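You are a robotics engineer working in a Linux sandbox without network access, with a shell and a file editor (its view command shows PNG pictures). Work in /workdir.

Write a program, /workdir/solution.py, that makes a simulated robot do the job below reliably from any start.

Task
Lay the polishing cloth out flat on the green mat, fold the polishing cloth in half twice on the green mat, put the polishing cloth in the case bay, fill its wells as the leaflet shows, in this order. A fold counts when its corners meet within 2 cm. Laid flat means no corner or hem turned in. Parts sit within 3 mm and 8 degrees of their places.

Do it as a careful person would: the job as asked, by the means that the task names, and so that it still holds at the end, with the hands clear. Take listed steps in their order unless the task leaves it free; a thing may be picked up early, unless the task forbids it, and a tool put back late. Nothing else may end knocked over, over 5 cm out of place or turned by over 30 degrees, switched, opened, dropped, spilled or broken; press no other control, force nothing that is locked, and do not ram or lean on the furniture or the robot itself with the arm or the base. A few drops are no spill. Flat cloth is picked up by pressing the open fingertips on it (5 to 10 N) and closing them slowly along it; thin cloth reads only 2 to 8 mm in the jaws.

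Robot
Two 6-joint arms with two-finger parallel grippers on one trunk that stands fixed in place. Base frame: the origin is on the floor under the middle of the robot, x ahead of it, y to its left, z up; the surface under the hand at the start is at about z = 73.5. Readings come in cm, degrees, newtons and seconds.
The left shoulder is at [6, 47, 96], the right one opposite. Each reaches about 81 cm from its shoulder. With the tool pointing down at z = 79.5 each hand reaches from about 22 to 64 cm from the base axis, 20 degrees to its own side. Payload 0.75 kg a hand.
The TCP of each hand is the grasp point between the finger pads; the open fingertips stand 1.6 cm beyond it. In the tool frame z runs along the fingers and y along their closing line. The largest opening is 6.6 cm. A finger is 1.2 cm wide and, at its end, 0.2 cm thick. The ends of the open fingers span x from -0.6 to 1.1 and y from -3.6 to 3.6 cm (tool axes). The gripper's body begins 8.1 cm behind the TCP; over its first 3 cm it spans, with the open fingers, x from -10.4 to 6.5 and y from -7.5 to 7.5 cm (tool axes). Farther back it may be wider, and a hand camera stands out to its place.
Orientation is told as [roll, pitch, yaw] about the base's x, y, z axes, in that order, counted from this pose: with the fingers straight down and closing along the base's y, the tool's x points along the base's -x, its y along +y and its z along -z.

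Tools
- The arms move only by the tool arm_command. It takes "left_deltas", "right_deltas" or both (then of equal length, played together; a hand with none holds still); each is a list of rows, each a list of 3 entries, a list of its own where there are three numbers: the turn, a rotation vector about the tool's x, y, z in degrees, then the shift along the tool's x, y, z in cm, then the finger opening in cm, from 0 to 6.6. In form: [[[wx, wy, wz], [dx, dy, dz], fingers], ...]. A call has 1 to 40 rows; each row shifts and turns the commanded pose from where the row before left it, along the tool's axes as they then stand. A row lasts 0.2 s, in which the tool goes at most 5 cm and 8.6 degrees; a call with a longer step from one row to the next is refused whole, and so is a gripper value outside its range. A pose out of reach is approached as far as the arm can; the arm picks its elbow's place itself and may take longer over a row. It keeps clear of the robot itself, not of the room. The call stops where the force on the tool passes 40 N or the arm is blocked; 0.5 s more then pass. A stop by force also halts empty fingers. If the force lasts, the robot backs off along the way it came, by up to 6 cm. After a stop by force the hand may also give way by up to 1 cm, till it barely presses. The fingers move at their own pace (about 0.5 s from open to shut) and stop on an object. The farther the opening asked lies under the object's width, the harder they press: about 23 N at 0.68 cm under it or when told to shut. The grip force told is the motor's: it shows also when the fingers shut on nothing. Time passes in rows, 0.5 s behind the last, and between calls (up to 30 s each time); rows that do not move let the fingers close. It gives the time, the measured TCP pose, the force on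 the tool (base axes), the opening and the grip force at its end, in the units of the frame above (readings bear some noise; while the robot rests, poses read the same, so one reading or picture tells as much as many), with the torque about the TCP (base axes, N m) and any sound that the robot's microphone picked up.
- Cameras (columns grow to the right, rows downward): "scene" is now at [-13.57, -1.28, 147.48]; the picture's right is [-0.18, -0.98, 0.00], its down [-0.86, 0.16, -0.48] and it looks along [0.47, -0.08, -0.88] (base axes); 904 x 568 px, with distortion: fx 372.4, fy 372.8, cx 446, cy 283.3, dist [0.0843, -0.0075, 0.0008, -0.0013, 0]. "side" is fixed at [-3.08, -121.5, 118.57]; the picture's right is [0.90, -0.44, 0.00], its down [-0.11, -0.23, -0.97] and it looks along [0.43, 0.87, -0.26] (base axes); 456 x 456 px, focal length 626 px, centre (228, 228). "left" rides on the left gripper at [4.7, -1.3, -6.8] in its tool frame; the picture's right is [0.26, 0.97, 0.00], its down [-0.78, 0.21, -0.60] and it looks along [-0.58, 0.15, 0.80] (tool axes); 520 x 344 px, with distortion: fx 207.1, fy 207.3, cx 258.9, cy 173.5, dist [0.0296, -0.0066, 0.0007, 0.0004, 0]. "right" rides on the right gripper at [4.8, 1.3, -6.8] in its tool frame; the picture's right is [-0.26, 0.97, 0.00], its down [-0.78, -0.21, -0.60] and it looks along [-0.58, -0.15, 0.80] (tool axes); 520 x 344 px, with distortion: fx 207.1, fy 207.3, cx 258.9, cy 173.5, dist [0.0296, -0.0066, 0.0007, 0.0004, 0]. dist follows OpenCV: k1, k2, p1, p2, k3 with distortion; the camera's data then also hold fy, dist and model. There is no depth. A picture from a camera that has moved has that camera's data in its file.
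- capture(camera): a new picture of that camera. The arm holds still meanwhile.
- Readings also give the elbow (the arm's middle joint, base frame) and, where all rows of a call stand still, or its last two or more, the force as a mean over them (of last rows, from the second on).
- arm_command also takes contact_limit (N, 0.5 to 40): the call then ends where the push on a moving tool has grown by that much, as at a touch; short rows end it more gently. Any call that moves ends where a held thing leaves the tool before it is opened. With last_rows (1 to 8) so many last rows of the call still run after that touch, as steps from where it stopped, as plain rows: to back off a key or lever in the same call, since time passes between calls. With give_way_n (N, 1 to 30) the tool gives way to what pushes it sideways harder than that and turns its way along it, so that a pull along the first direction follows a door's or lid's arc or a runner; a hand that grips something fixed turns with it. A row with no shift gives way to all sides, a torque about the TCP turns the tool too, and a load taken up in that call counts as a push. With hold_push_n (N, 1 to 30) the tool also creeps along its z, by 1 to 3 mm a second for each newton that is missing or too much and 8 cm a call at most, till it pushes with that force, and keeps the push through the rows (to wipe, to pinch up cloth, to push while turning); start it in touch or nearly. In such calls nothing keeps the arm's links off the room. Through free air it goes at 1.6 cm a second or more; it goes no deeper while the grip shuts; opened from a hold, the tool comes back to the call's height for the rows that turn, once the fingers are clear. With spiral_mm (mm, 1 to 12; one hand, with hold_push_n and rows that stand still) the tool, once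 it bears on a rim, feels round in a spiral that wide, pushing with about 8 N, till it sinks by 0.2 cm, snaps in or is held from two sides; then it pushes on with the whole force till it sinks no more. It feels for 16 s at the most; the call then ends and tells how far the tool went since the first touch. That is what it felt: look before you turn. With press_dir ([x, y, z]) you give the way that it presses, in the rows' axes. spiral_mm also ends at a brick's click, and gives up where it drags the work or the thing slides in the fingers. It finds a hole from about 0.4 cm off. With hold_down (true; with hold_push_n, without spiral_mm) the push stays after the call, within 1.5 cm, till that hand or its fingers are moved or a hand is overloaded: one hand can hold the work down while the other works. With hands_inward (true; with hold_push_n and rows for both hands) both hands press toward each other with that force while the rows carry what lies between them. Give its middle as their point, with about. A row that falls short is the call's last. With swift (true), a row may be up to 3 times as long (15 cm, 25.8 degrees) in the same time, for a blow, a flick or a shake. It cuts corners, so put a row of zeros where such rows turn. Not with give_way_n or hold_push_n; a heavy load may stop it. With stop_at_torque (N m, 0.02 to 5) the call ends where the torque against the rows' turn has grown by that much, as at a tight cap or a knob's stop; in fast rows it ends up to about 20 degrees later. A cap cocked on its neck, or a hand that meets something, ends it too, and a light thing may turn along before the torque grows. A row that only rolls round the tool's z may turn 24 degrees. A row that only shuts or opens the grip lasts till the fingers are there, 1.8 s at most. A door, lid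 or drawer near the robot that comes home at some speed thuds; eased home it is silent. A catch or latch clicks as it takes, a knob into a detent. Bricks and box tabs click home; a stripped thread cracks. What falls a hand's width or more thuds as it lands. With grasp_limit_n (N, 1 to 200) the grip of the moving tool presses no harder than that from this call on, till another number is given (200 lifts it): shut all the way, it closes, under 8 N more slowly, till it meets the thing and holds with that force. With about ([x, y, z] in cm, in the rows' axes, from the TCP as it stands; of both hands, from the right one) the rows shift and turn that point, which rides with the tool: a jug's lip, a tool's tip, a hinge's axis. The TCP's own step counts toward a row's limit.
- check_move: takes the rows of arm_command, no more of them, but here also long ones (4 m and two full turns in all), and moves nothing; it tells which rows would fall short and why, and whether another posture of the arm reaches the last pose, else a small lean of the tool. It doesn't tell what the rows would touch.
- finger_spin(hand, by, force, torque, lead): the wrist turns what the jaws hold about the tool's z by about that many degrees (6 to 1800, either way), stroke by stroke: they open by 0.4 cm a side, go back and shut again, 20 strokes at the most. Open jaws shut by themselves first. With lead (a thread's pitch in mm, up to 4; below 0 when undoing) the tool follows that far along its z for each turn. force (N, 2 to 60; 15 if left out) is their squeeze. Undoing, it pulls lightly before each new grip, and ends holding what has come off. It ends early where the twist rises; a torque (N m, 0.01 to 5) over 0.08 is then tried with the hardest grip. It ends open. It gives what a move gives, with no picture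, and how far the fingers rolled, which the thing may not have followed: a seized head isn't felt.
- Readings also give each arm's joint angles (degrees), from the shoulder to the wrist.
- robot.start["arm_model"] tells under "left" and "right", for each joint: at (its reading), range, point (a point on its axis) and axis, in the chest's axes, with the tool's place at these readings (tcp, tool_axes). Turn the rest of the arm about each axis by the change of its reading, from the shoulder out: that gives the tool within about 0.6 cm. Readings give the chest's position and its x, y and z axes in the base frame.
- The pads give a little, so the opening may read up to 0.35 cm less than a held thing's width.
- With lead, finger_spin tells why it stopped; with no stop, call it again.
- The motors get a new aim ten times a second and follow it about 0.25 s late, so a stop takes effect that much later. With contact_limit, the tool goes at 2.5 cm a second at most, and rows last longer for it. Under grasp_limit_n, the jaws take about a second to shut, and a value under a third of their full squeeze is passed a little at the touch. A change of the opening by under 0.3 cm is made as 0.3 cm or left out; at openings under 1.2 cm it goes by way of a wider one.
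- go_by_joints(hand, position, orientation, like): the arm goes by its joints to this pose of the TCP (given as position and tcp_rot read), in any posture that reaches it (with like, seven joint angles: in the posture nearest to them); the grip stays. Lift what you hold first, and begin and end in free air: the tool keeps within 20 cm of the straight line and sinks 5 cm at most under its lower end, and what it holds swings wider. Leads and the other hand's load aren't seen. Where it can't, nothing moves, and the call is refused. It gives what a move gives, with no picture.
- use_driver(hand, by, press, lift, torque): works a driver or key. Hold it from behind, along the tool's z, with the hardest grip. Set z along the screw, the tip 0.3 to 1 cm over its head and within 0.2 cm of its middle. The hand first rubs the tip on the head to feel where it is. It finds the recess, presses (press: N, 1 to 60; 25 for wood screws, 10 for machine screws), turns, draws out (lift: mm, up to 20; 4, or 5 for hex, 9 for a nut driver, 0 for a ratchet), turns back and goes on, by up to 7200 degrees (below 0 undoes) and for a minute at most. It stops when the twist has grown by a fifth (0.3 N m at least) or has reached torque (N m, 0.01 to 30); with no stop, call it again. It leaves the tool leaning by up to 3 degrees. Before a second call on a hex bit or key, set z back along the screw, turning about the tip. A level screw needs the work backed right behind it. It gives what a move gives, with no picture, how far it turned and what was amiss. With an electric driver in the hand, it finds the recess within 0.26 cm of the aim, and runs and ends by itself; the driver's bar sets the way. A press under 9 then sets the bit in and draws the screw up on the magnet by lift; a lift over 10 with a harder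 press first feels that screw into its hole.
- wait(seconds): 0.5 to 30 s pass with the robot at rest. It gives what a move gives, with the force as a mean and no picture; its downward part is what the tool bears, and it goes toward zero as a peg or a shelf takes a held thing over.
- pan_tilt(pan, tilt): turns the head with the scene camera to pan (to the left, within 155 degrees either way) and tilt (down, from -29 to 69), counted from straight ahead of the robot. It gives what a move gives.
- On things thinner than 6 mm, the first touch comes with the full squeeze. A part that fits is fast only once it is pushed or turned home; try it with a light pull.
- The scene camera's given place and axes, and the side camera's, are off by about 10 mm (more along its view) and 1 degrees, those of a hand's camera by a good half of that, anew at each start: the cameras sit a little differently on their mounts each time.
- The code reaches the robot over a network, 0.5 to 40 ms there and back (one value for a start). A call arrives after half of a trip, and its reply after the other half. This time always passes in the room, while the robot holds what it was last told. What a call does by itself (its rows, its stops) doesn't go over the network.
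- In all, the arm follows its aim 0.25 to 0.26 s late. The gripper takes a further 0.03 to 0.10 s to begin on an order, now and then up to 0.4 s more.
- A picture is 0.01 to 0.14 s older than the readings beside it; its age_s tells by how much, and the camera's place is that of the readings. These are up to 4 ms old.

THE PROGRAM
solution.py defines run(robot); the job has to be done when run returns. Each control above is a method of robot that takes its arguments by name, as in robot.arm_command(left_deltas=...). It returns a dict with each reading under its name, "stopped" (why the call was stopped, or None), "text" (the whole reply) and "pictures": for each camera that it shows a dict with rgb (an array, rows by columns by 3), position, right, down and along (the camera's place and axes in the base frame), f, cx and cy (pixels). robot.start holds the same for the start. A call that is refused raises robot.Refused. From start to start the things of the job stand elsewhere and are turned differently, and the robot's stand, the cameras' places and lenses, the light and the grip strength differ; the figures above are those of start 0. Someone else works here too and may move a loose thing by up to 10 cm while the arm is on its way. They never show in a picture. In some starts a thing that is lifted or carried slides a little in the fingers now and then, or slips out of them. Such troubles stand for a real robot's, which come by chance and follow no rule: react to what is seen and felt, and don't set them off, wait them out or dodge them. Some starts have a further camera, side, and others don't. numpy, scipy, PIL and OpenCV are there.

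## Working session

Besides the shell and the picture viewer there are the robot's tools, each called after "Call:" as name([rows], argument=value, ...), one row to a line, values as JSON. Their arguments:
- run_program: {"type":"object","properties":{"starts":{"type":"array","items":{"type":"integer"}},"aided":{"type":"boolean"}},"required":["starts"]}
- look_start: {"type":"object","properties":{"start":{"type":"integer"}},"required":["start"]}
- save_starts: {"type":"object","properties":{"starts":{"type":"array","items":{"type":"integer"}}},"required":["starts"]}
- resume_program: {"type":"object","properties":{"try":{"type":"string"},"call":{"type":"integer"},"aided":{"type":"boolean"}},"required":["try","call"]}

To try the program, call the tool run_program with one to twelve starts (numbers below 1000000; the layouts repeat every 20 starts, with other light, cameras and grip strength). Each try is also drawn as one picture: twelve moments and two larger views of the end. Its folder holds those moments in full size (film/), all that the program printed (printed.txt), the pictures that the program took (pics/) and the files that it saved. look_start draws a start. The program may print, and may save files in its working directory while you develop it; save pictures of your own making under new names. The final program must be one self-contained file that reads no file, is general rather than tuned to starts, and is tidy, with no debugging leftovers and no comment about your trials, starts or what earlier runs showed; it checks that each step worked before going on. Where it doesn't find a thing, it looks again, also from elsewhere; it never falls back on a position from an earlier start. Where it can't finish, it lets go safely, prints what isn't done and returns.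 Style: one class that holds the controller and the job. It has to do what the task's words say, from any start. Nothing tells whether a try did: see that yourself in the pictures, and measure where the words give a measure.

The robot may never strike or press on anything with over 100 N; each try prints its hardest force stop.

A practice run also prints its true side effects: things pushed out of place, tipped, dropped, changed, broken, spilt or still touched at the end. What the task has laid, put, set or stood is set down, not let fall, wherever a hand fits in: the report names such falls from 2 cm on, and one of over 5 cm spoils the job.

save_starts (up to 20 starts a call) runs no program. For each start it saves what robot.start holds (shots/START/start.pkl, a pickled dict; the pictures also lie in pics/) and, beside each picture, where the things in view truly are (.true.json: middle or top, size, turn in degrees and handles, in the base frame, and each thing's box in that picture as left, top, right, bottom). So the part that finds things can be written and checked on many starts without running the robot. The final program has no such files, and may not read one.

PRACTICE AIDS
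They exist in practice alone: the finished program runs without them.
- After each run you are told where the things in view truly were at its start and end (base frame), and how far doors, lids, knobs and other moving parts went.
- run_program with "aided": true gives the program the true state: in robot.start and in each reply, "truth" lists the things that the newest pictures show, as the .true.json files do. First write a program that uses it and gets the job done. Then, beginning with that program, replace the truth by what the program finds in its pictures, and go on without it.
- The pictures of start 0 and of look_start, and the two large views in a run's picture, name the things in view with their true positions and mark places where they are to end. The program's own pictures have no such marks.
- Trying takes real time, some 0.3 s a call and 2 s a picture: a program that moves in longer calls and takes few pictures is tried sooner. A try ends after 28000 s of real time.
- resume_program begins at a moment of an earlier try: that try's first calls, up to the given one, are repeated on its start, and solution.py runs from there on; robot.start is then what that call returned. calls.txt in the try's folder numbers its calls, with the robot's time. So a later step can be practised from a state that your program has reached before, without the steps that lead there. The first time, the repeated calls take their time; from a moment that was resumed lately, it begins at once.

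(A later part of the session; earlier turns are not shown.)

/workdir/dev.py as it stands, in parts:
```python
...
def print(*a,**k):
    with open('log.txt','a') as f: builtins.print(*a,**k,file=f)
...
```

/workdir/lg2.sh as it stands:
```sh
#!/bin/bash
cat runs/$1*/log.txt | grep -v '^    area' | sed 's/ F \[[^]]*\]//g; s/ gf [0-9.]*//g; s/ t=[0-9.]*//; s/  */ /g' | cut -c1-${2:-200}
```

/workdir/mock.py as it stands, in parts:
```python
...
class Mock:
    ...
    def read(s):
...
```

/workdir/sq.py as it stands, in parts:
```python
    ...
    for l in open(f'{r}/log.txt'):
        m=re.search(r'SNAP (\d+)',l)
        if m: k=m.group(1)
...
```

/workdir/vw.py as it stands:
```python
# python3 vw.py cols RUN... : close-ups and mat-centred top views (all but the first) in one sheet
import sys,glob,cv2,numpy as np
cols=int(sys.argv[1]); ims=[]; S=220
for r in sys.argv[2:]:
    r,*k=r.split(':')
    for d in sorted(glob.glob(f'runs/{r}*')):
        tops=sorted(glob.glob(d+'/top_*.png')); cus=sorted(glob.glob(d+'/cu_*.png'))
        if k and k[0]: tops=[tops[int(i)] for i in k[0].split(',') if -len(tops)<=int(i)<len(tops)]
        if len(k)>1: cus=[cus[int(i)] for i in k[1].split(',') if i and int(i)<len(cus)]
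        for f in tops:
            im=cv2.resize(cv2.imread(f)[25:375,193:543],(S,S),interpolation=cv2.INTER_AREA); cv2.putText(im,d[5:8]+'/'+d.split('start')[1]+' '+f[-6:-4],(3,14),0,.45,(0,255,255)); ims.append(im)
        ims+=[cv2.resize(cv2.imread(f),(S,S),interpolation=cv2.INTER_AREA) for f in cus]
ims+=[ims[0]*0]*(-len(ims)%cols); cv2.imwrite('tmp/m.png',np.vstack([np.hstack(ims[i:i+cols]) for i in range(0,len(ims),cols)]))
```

```bash
cd /workdir && cat > tmp/t5.py <<'EOF'
import re,glob,numpy as np,sys
rows=[]
pat=re.compile(r'\| (\w) at \[([^\]]*)\] lag \[([^\]]*)\] yaw (-?\d+) lean (\d+) F \[([^\]]*)\] op ([\d.-]+)')
for f in sorted(sum([glob.glob('runs/%s*/log.txt'%r) for r in sys.argv[1:]],[])):
    L=open(f).read().splitlines(); kind='corner'; down=None; stop=''
    for l in L:
        if ' edge ' in l: kind='side'
        if ' width ' in l: kind='strip'
        if 'SNAP' in l: kind='corner'
        if 'down off' in l: down=pat.findall(l); stop=''
        if 'STOP' in l: stop+='F' if 'force' in l else 'L'
        if '] pinch' in l and down:
            for d,u in zip(down,pat.findall(l)):
                v=lambda s:np.array(s.replace(',',' ').split(),float)
                rows.append((kind,d[0],v(d[2])[2],v(d[5])[2],int(d[4]),float(d[6]),float(u[6]),stop,f[5:17],v(d[1])))
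            down=None
for kind in ('corner','side','strip'):
    R=[r for r in rows if r[0]==kind]; print(kind,len(R),'fail',sum(r[6]<0.05 for r in R),'force stops',sum('F' in r[7] for r in R))
    for name,i,edges in (('lag',2,(-9,-1.8,-1.5,-1.2,-1.0,-0.8,9)),('F',3,(-9,11,12.5,14,16,18,99)),('lean',4,(-1,5,15,25,99))):
        print('  ',name,*['%s..%s: %d/%d'%(a,b,sum(r[6]<0.05 for r in R if a<r[i]<=b),sum(a<r[i]<=b for r in R)) for a,b in zip(edges,edges[1:])],sep=' | ')
EOF
python3 tmp/t5.py 093 095 096 102
```

```text
corner 849 fail 123 force stops 89
   | lag | -9..-1.8: 28/128 | -1.8..-1.5: 18/131 | -1.5..-1.2: 30/205 | -1.2..-1.0: 14/162 | -1.0..-0.8: 5/107 | -0.8..9: 28/116
   | F | -9..11: 43/68 | 11..12.5: 12/81 | 12.5..14: 27/190 | 14..16: 16/255 | 16..18: 17/185 | 18..99: 8/70
   | lean | -1..5: 72/625 | 5..15: 19/92 | 15..25: 10/39 | 25..99: 22/93
side 76 fail 8 force stops 0
   | lag | -9..-1.8: 0/9 | -1.8..-1.5: 0/10 | -1.5..-1.2: 4/34 | -1.2..-1.0: 2/13 | -1.0..-0.8: 1/8 | -0.8..9: 1/2
   | F | -9..11: 0/3 | 11..12.5: 2/9 | 12.5..14: 3/19 | 14..16: 3/26 | 16..18: 0/15 | 18..99: 0/4
   | lean | -1..5: 7/58 | 5..15: 0/12 | 15..25: 1/4 | 25..99: 0/2
strip 72 fail 17 force stops 0
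   | lag | -9..-1.8: 2/14 | -1.8..-1.5: 0/11 | -1.5..-1.2: 1/15 | -1.2..-1.0: 0/12 | -1.0..-0.8: 0/6 | -0.8..9: 14/14
   | F | -9..11: 17/24 | 11..12.5: 0/9 | 12.5..14: 0/18 | 14..16: 0/11 | 16..18: 0/8 | 18..99: 0/2
   | lean | -1..5: 3/27 | 5..15: 1/4 | 15..25: 8/9 | 25..99: 5/32
```

```bash
cd /workdir && python3 vw.py 6 102_start510:4,5,8,9 102_start513:9,10 102_start515:4,5 102_start517:11,12 102_start500:4,6
```

```text
(no output)
```

View /workdir/tmp/m.png

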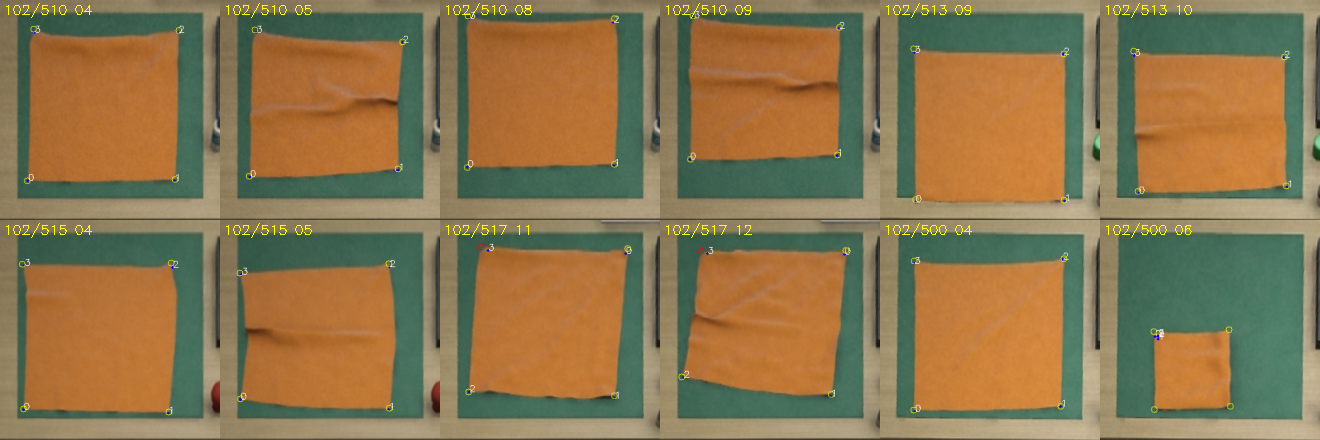

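```bash
cd /workdir && ./lg2.sh 102_start509 210 | sed -n '8,60p' | grep -v "miss\|flat?"; python3 vw.py 6 102_start509:0,1,2,3,4,5,6,7,8,9,10,11 102_start517:0,1,2,3,4,5,6,7,8,9,10,11
```

```text
[15] red filter 0.82 [-15.07 -48.72 -0.2 ]
[17] SNAP 0 see [[-1.6, 41.0, -9.1], [-2.4, 35.1, -0.1], [-9.4, 22.2, -0.1], [11.8, 31.0, -0.1]] top 78.9 open 0.31
[17] hem None
R draw
[17] draw out [-9.85 22.1 0.1 ]
[29] down off [array([ 0.16, -0.11, 0.18])] | l at [-8.8 22.4 -0. ] lag [ 0.1 0.2 -0.6] yaw 20 lean 0 op 4.52
[32] pinch | l at [-8.9 22.1 2.2] lag [-0.1 0.4 0.2] yaw 20 lean 0 op 0.19
[33] dragged | l at [-11.9 -10.3 0.5] lag [-0.3 -0.2 -0.2] yaw 78 lean 1 op 0.19
[38] SNAP 1 see [[-14.6, 28.4, 0.3], [-10.8, 18.1, 0.1], [-12.8, -10.2, 0.9], [7.9, 10.7, 0.4]] top 77.3 open 0.52
[38] hem (np.float64(1.1), np.float64(-1.0))
[50] down off [array([ 0.08, -0.26, 0.01]), array([-0.11, -0.14, -0. ])] | l at [ 6.8 10.4 0. ] lag [ 0.1 0.3 -1. ] yaw -2 lean 0 op 4.64 | r at [-11.8 -9.3 -0. ] lag [ 0. -0.2 -1.1] yaw 71 lean 0 op 4.6
[53] pinch | l at [ 6.2 10.8 1.2] lag [ 0.5 -0.1 1.4] yaw -2 lean 1 op 0.08 | r at [-11.6 -9.7 1.5] lag [-0.2 0.5 1.1] yaw 71 lean 1 op 0.19
[56] hang 25.8 way -1 | l at [-14.1 15.6 32.7] lag [0.1 0. 0.3] yaw 45 lean 25 op 0.04 | r at [-14.1 -10.5 32.4] lag [ 0.1 -0.4 0.6] yaw 135 lean 24 op 0.19
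R A-fail@73
[60] dragged | r at [-11.4 -10.8 0. ] lag [-0.9 0.2 0.3] yaw 39 lean 1 op 0.19
[65] SNAP 2 see [[-8.9, -0.7, 0.9], [-0.6, -3.4, 0.1], [-12.8, -11.7, 0.4], [0.5, 6.1, 2.2]] top 79.2 open 0.24
[65] hem None
R draw
[65] draw out [7.6 1.61 0.1 ]
[77] down off [array([ 0.25, -0.38, 0.48])] | l at [6.4 0.6 0.5] lag [ 0. 0.6 -1.8] yaw 10 lean 15 op 4.67
[80] pinch | l at [6. 1.3 1.2] lag [ 0.2 -0.4 1.4] yaw 10 lean 13 op 0.15
[82] dragged | l at [-11.8 -10.3 0.4] lag [-0.4 -0.3 -0.1] yaw -115 lean 2 op 0.15
[87] SNAP 3 see [[-1.0, 7.2, 0.1], [1.3, 9.8, 0.1], [1.1, 15.3, 4.1], [-6.4, -10.6, 0.1]] top 78.4 open 0.32
[87] hem (np.float64(6.0), np.float64(-1.0))
[100] down off [array([-0.14, 0.05, 0.07]), array([0.33, 0.43, 0.2 ])] | l at [ 0.3 16.2 0.1] lag [-0. 0.2 -1.2] yaw 20 lean 0 op 4.48 | r at [-9.9 -7.9 0.2] lag [-0.7 -0.2 -1.7] yaw 44 lean 1 op 4.56
[103] pinch | l at [ 0.1 15.8 1.9] lag [0.3 0.4 0.7] yaw 20 lean 1 op 0.0 | r at [-10.7 -8.5 1.3] lag [0.4 0.3 1.3] yaw 44 lean 2 op 0.34
[115] down off [array([ 0.13, -0.23, 0.11])] | l at [ 0.7 13.5 0.1] lag [-0.3 0.5 -1.6] yaw 42 lean 1 op 5.28
[118] pinch | l at [ 0.1 14. 1.6] lag [ 0.5 -0.2 1. ] yaw 42 lean 2 op 0.0
R A-fail@164
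[126] SNAP 4 see [[-1.8, 6.8, 0.1], [1.4, 9.7, 0.1], [1.1, 13.4, 2.3], [-8.5, -9.0, 0.1]] top 77.9 open 0.31
[126] hem (np.float64(9.1), np.float64(-1.0))
R draw
[126] draw out [ 2.62 13.67 0.1 ]
[137] down off [array([-0.18, -0. , 0.07])] | l at [-1.1 13.2 0.1] lag [ 0.2 0.2 -1.1] yaw 54 lean 1 op 4.6
[140] pinch | l at [-1.1 13. 2. ] lag [0.2 0.2 0.6] yaw 54 lean 1 op 0.27
[142] dragged | l at [-11.7 -10.2 0.6] lag [-0.5 -0.4 -0.3] yaw -115 lean 2 op 0.27
[147] SNAP 5 see [[-10.0, 3.6, 0.7], [-14.3, -6.7, 0.1], [-10.3, -11.4, 2.3], [-8.1, 12.4, 0.1]] top 78.3 open 0.28
[147] hem (np.float64(5.0), np.float64(-1.0))
R A-fail@220
[153] SNAP 6 see [[-10.0, 3.6, 0.7], [-14.3, -6.7, 0.1], [-10.3, -11.4, 2.3], [-8.1, 12.4, 0.1]] top 78.3 open 0.28
```

View /workdir/tmp/m.png

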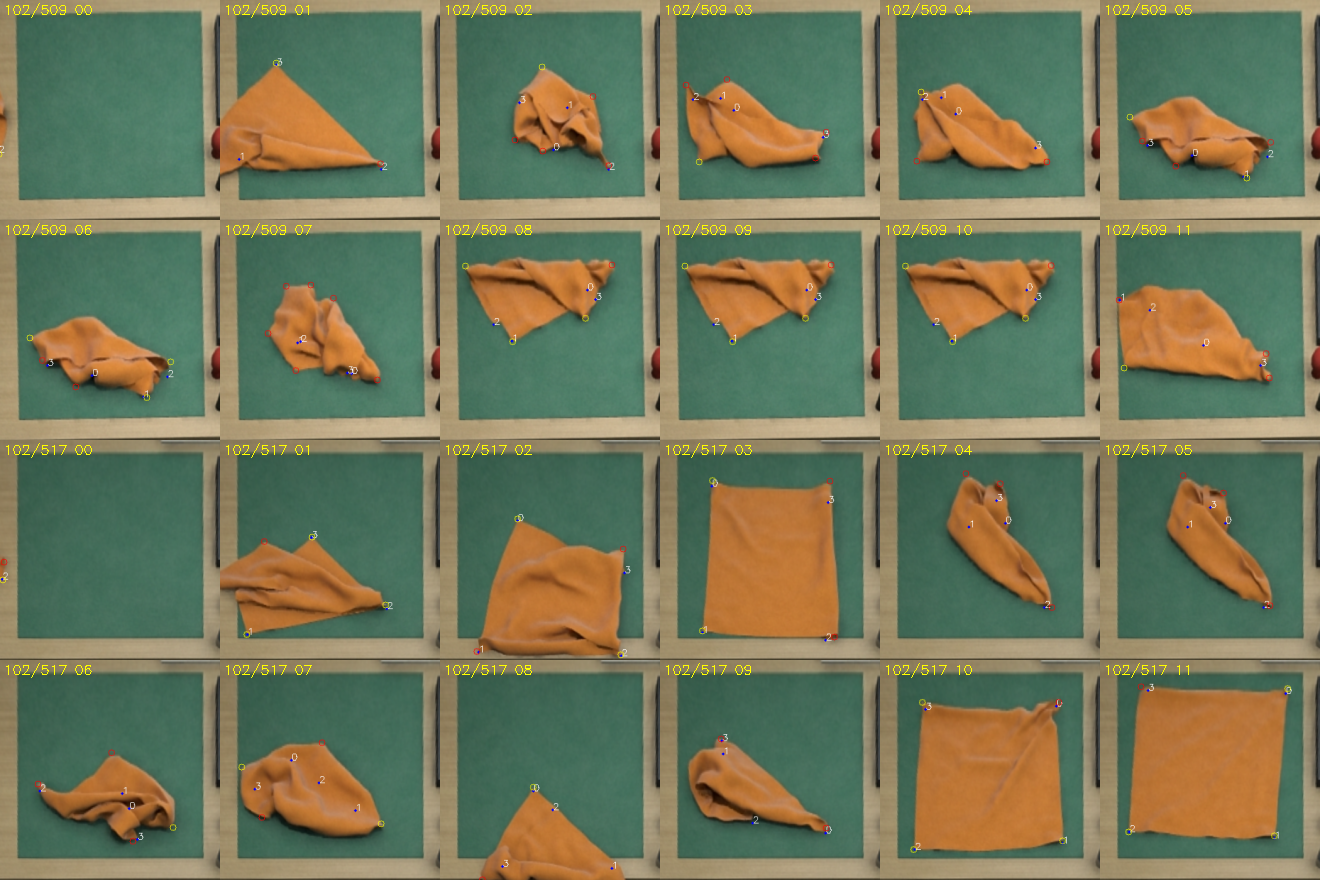

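```bash
cd /workdir && cat > vw2.py <<'EOF'
# python3 vw2.py cols size RUN[:from-to] ... : wide top views with the action that follows
import sys,glob,cv2,numpy as np,re
cols,S=int(sys.argv[1]),int(sys.argv[2]); ims=[]
for r in sys.argv[3:]:
    r,*k=r.split(':')
    for d in sorted(glob.glob(f'runs/{r}*')):
        acts={}; n=None
        for l in open(d+'/log.txt'):
            m=re.search(r'SNAP (\d+)',l)
            if m: n=int(m.group(1))
            elif l.startswith('R ') and n is not None and n not in acts: acts[n]=l.split()[1].split('@')[0]
        tops=sorted(glob.glob(d+'/top_*.png'))
        if k: a,b=k[0].split('-'); tops=tops[int(a):int(b)+1]
        for f in tops:
            i=int(f[-6:-4]); im=cv2.resize(cv2.imread(f)[20:400,70:545],(S*5//4,S),interpolation=cv2.INTER_AREA); cv2.putText(im,d.split('start')[1]+' %d>%s'%(i,acts.get(i,'')),(3,12),0,.42,(0,255,255)); ims.append(im)
ims+=[ims[0]*0]*(-len(ims)%cols); cv2.imwrite('tmp/m.png',np.vstack([np.hstack(ims[i:i+cols]) for i in range(0,len(ims),cols)]))
EOF
python3 vw2.py 8 150 102_start505:0-15 102_start501:2-17 102_start503:6-14 102_start507:5-15 102_start512:9-20
```

```text
(no output)
```

View /workdir/tmp/m.png

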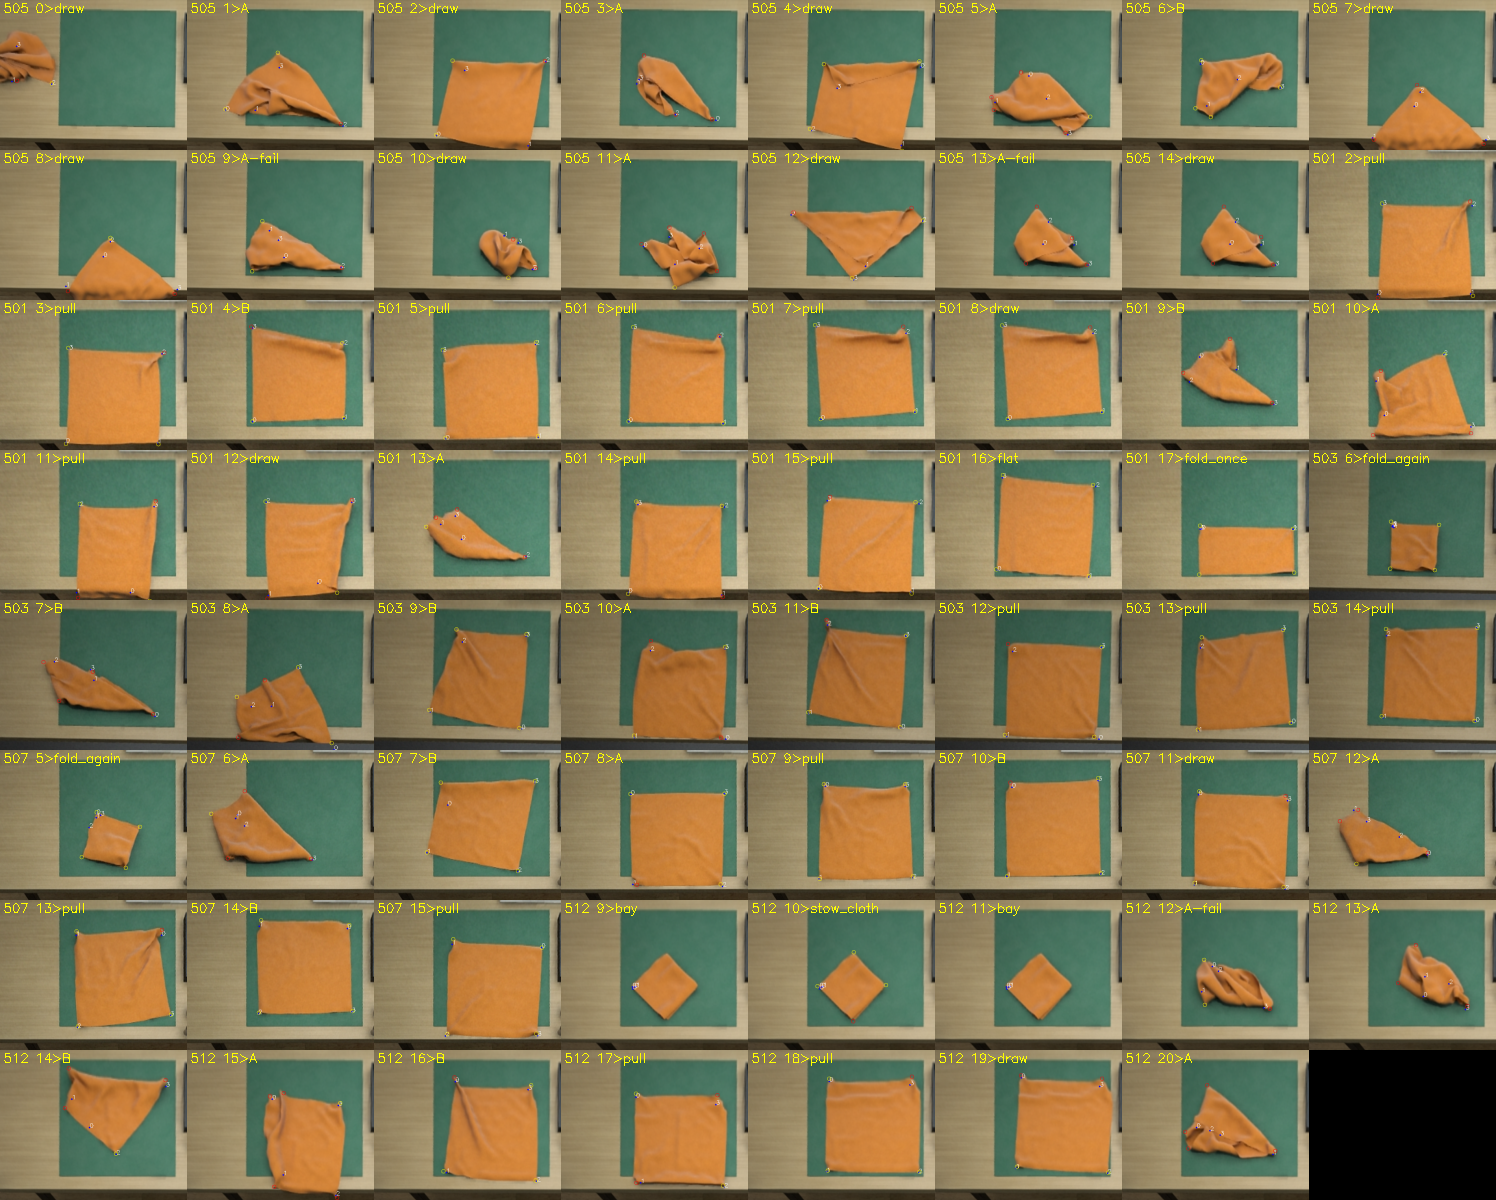

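View /workdir/start0/pics/000_scene.png

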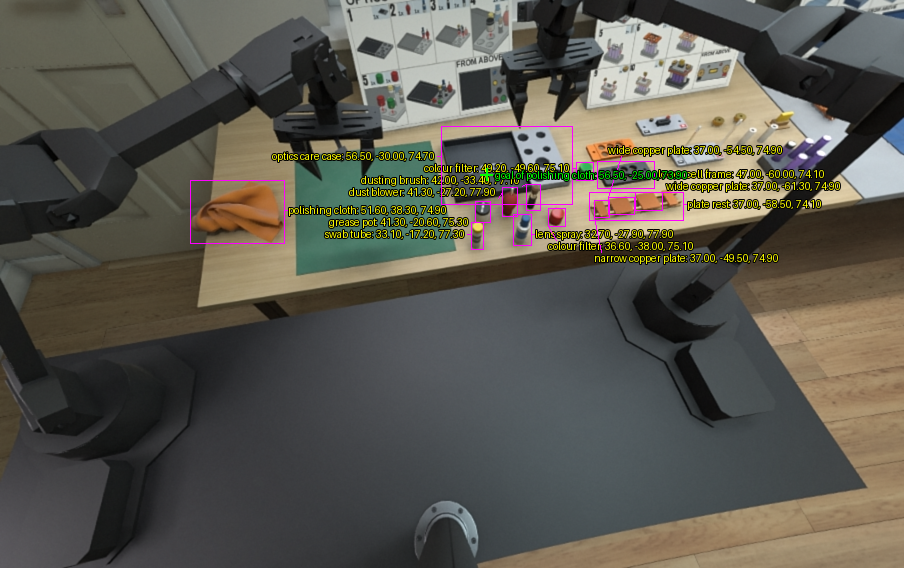

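```bash
cd /workdir && cat > hp.py <<'EOF'
# python3 hp.py cols RUN:snap:hand[:k] ... : crop (round the fingertips) of the k-th hand picture after that snap
import sys,glob,cv2,numpy as np,re,json
cols=int(sys.argv[1]); ims=[]
for a in sys.argv[2:]:
    r,sn,h,*k=a.split(':'); d=glob.glob(f'runs/{r}*')[0]
    call=[int(re.match(r'\[(\d+)',l).group(1)) for l in open(d+'/log.txt') if 'SNAP %s '%sn in l][0]
    clock=[float(re.search(r't=([\d.]+)',l).group(1)) for l in open(d+'/log.txt') if 'SNAP %s '%sn in l][0]
    fs=sorted(glob.glob(d+'/pics/*.png'),key=lambda f:int(f.split('/')[-1].split('_')[0]))
    caps=[l for l in open(d+'/calls.txt') if 'capture' in l]
    n=sum(int(l.split()[0].strip(':'))<=call for l in caps)
    fs=[f for f in fs if not f.split('/')[-1].startswith('000')][n:]
    f=[f for f in fs if f.endswith({'l':'left','r':'right'}[h]+'.png')][int(k[0]) if k else 0]
    im=cv2.imread(f)[::-1,::-1][150:344,140:380]; im=(255*(im/255)**0.75).astype(np.uint8)
    im=cv2.resize(im,None,fx=1.5,fy=1.5,interpolation=cv2.INTER_CUBIC); cv2.putText(im,a[-12:],(3,14),0,.5,(0,255,255)); ims.append(im)
ims+=[ims[0]*0]*(-len(ims)%cols); cv2.imwrite('tmp/m.png',np.vstack([np.hstack(ims[i:i+cols]) for i in range(0,len(ims),cols)]))
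EOF
head -5 runs/102_start507/calls.txt | cut -c1-100; python3 hp.py 4 102_start507:8:l 102_start507:9:l 102_start507:13:r 102_start507:15:r 102_start503:12:l 102_start503:13:l 102_start503:14:l 102_start503:15:l 102_start512:17:r 102_start512:18:r 102_start512:17:l 102_start512:18:l; for s in 507 503 512; do grep -E "SNAP" runs/102_start$s/log.txt | sed -n '8,21p' | cut -c1-150; done | sed 's/ see t=[0-9.]*//' | awk 'NR%14<=9'
```

```text
1 3.8 s arm_command
2 4.9 s pan_tilt
3 4.9 s capture
4 7.9 s arm_command
5 7.9 s capture
[222] SNAP 7 [[4.1, 13.8, 0.2], [-11.1, 20.5, 0.3], [-17.0, -8.4, 0.9], [11.2, -13.8, 0.1]] top 75.5 open 0.86
[253] SNAP 8 [[7.5, 15.1, 0.1], [-21.1, 14.5, -0.1], [-21.7, -14.1, 0.3], [7.7, -14.6, 0.1]] top 74.9 open 0.98
[284] SNAP 9 [[10.1, 12.7, 0.1], [-19.3, 14.8, 0.1], [-19.0, -15.1, 0.3], [10.0, -12.7, 0.1]] top 75.3 open 0.96
[309] SNAP 10 [[9.7, 12.8, 0.1], [-18.5, 14.4, 0.1], [-17.8, -15.4, 0.5], [11.8, -14.5, 0.1]] top 75.1 open 1.0
[343] SNAP 11 [[7.3, 13.0, 0.1], [-21.2, 14.3, 0.0], [-22.5, -14.5, 1.1], [5.5, -15.3, 0.1]] top 75.0 open 0.98
[379] SNAP 12 [[-11.7, -0.3, 0.1], [2.5, 23.1, -0.1], [-6.1, 8.6, 0.1], [-1.2, 19.0, 0.6]] top 76.8 open 0.33
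[407] SNAP 13 [[10.3, -14.0, 0.2], [10.3, 13.1, 0.1], [-18.9, 12.7, 0.6], [-15.0, -16.8, 0.1]] top 75.5 open 0.93
[430] SNAP 14 [[12.4, -13.7, 0.1], [13.2, 14.3, 0.1], [-14.6, 14.6, 0.7], [-13.9, -15.1, 0.1]] top 75.2 open 0.97
[470] SNAP 15 [[6.4, -15.9, 0.1], [7.4, 12.4, 0.1], [-21.6, 14.6, 0.6], [-21.4, -14.7, -0.1]] top 75.2 open 0.97
[389] SNAP 11 [[-19.0, -11.4, 0.3], [-14.6, 17.9, 0.1], [13.6, 11.9, 0.4], [10.1, -12.8, 0.8]] top 76.0 open 0.91
[425] SNAP 12 [[-22.5, -14.8, 0.1], [-21.7, 14.6, -0.1], [5.2, 12.6, 0.1], [6.4, -15.6, 0.6]] top 75.6 open 0.98
[445] SNAP 13 [[-17.4, -16.7, 0.3], [-20.0, 13.0, -0.1], [6.3, 12.3, 0.1], [12.1, -13.5, 0.3]] top 75.8 open 0.95
[468] SNAP 14 [[-16.9, -15.7, 0.4], [-15.8, 13.7, 0.1], [10.2, 12.6, 0.5], [12.8, -15.8, 0.2]] top 75.7 open 0.94
[489] SNAP 15 [[-15.1, -15.4, 0.2], [-12.7, 14.3, 0.1], [13.3, 12.2, 0.6], [14.6, -14.5, 0.2]] top 75.8 open 0.9
[173] SNAP 7 bay t=220.6 [[-6.0, 14.6, 0.5], [-5.9, 13.5, 0.3], [-6.0, 13.8, 0.1], [-6.7, 14.4, 0.7]] top 75.5 open 0.27
[179] SNAP 8 [[-6.0, 14.6, 0.5], [-5.9, 13.5, 0.3], [-6.0, 13.8, 0.1], [-6.7, 14.4, 0.7]] top 75.5 open 0.27
[183] SNAP 9 bay t=228.9 [[-6.0, 14.6, 0.5], [-5.9, 13.5, 0.3], [-6.0, 13.8, 0.1], [-6.7, 14.4, 0.7]] top 75.5 open 0.27
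[189] SNAP 10 [[-6.0, 14.6, 0.5], [-5.9, 13.5, 0.3], [-6.0, 13.8, 0.1], [-6.7, 14.4, 0.7]] top 75.5 open 0.27
[193] SNAP 11 bay t=237.3 [[-6.0, 14.6, 0.5], [-5.9, 13.5, 0.3], [-6.0, 13.8, 0.1], [-6.7, 14.4, 0.7]] top 75.5 open 0.27
[404] SNAP 16 [[11.4, 11.5, 0.8], [-17.3, 14.3, 0.1], [-20.0, -14.4, 0.3], [9.0, -11.7, 0.1]] top 75.9 open 0.92
[437] SNAP 17 [[6.6, 13.5, 0.1], [-20.5, 11.9, -0.1], [-21.9, -14.5, -0.1], [4.2, -11.9, 0.5]] top 75.1 open 0.93
[462] SNAP 18 [[11.6, 11.4, 0.2], [-17.0, 12.3, 0.1], [-17.4, -16.9, 0.4], [10.4, -14.2, 0.1]] top 75.1 open 0.96
[486] SNAP 19 [[12.7, 9.8, 0.2], [-15.9, 11.6, 0.1], [-17.6, -17.5, 0.3], [9.9, -15.0, 0.1]] top 75.0 open 0.96
[509] SNAP 20 [[-3.1, 13.6, 2.5], [-11.6, -10.7, 0.5], [-4.1, 9.3, 1.6], [-5.4, 6.1, 0.1]] top 77.1 open 0.39
```

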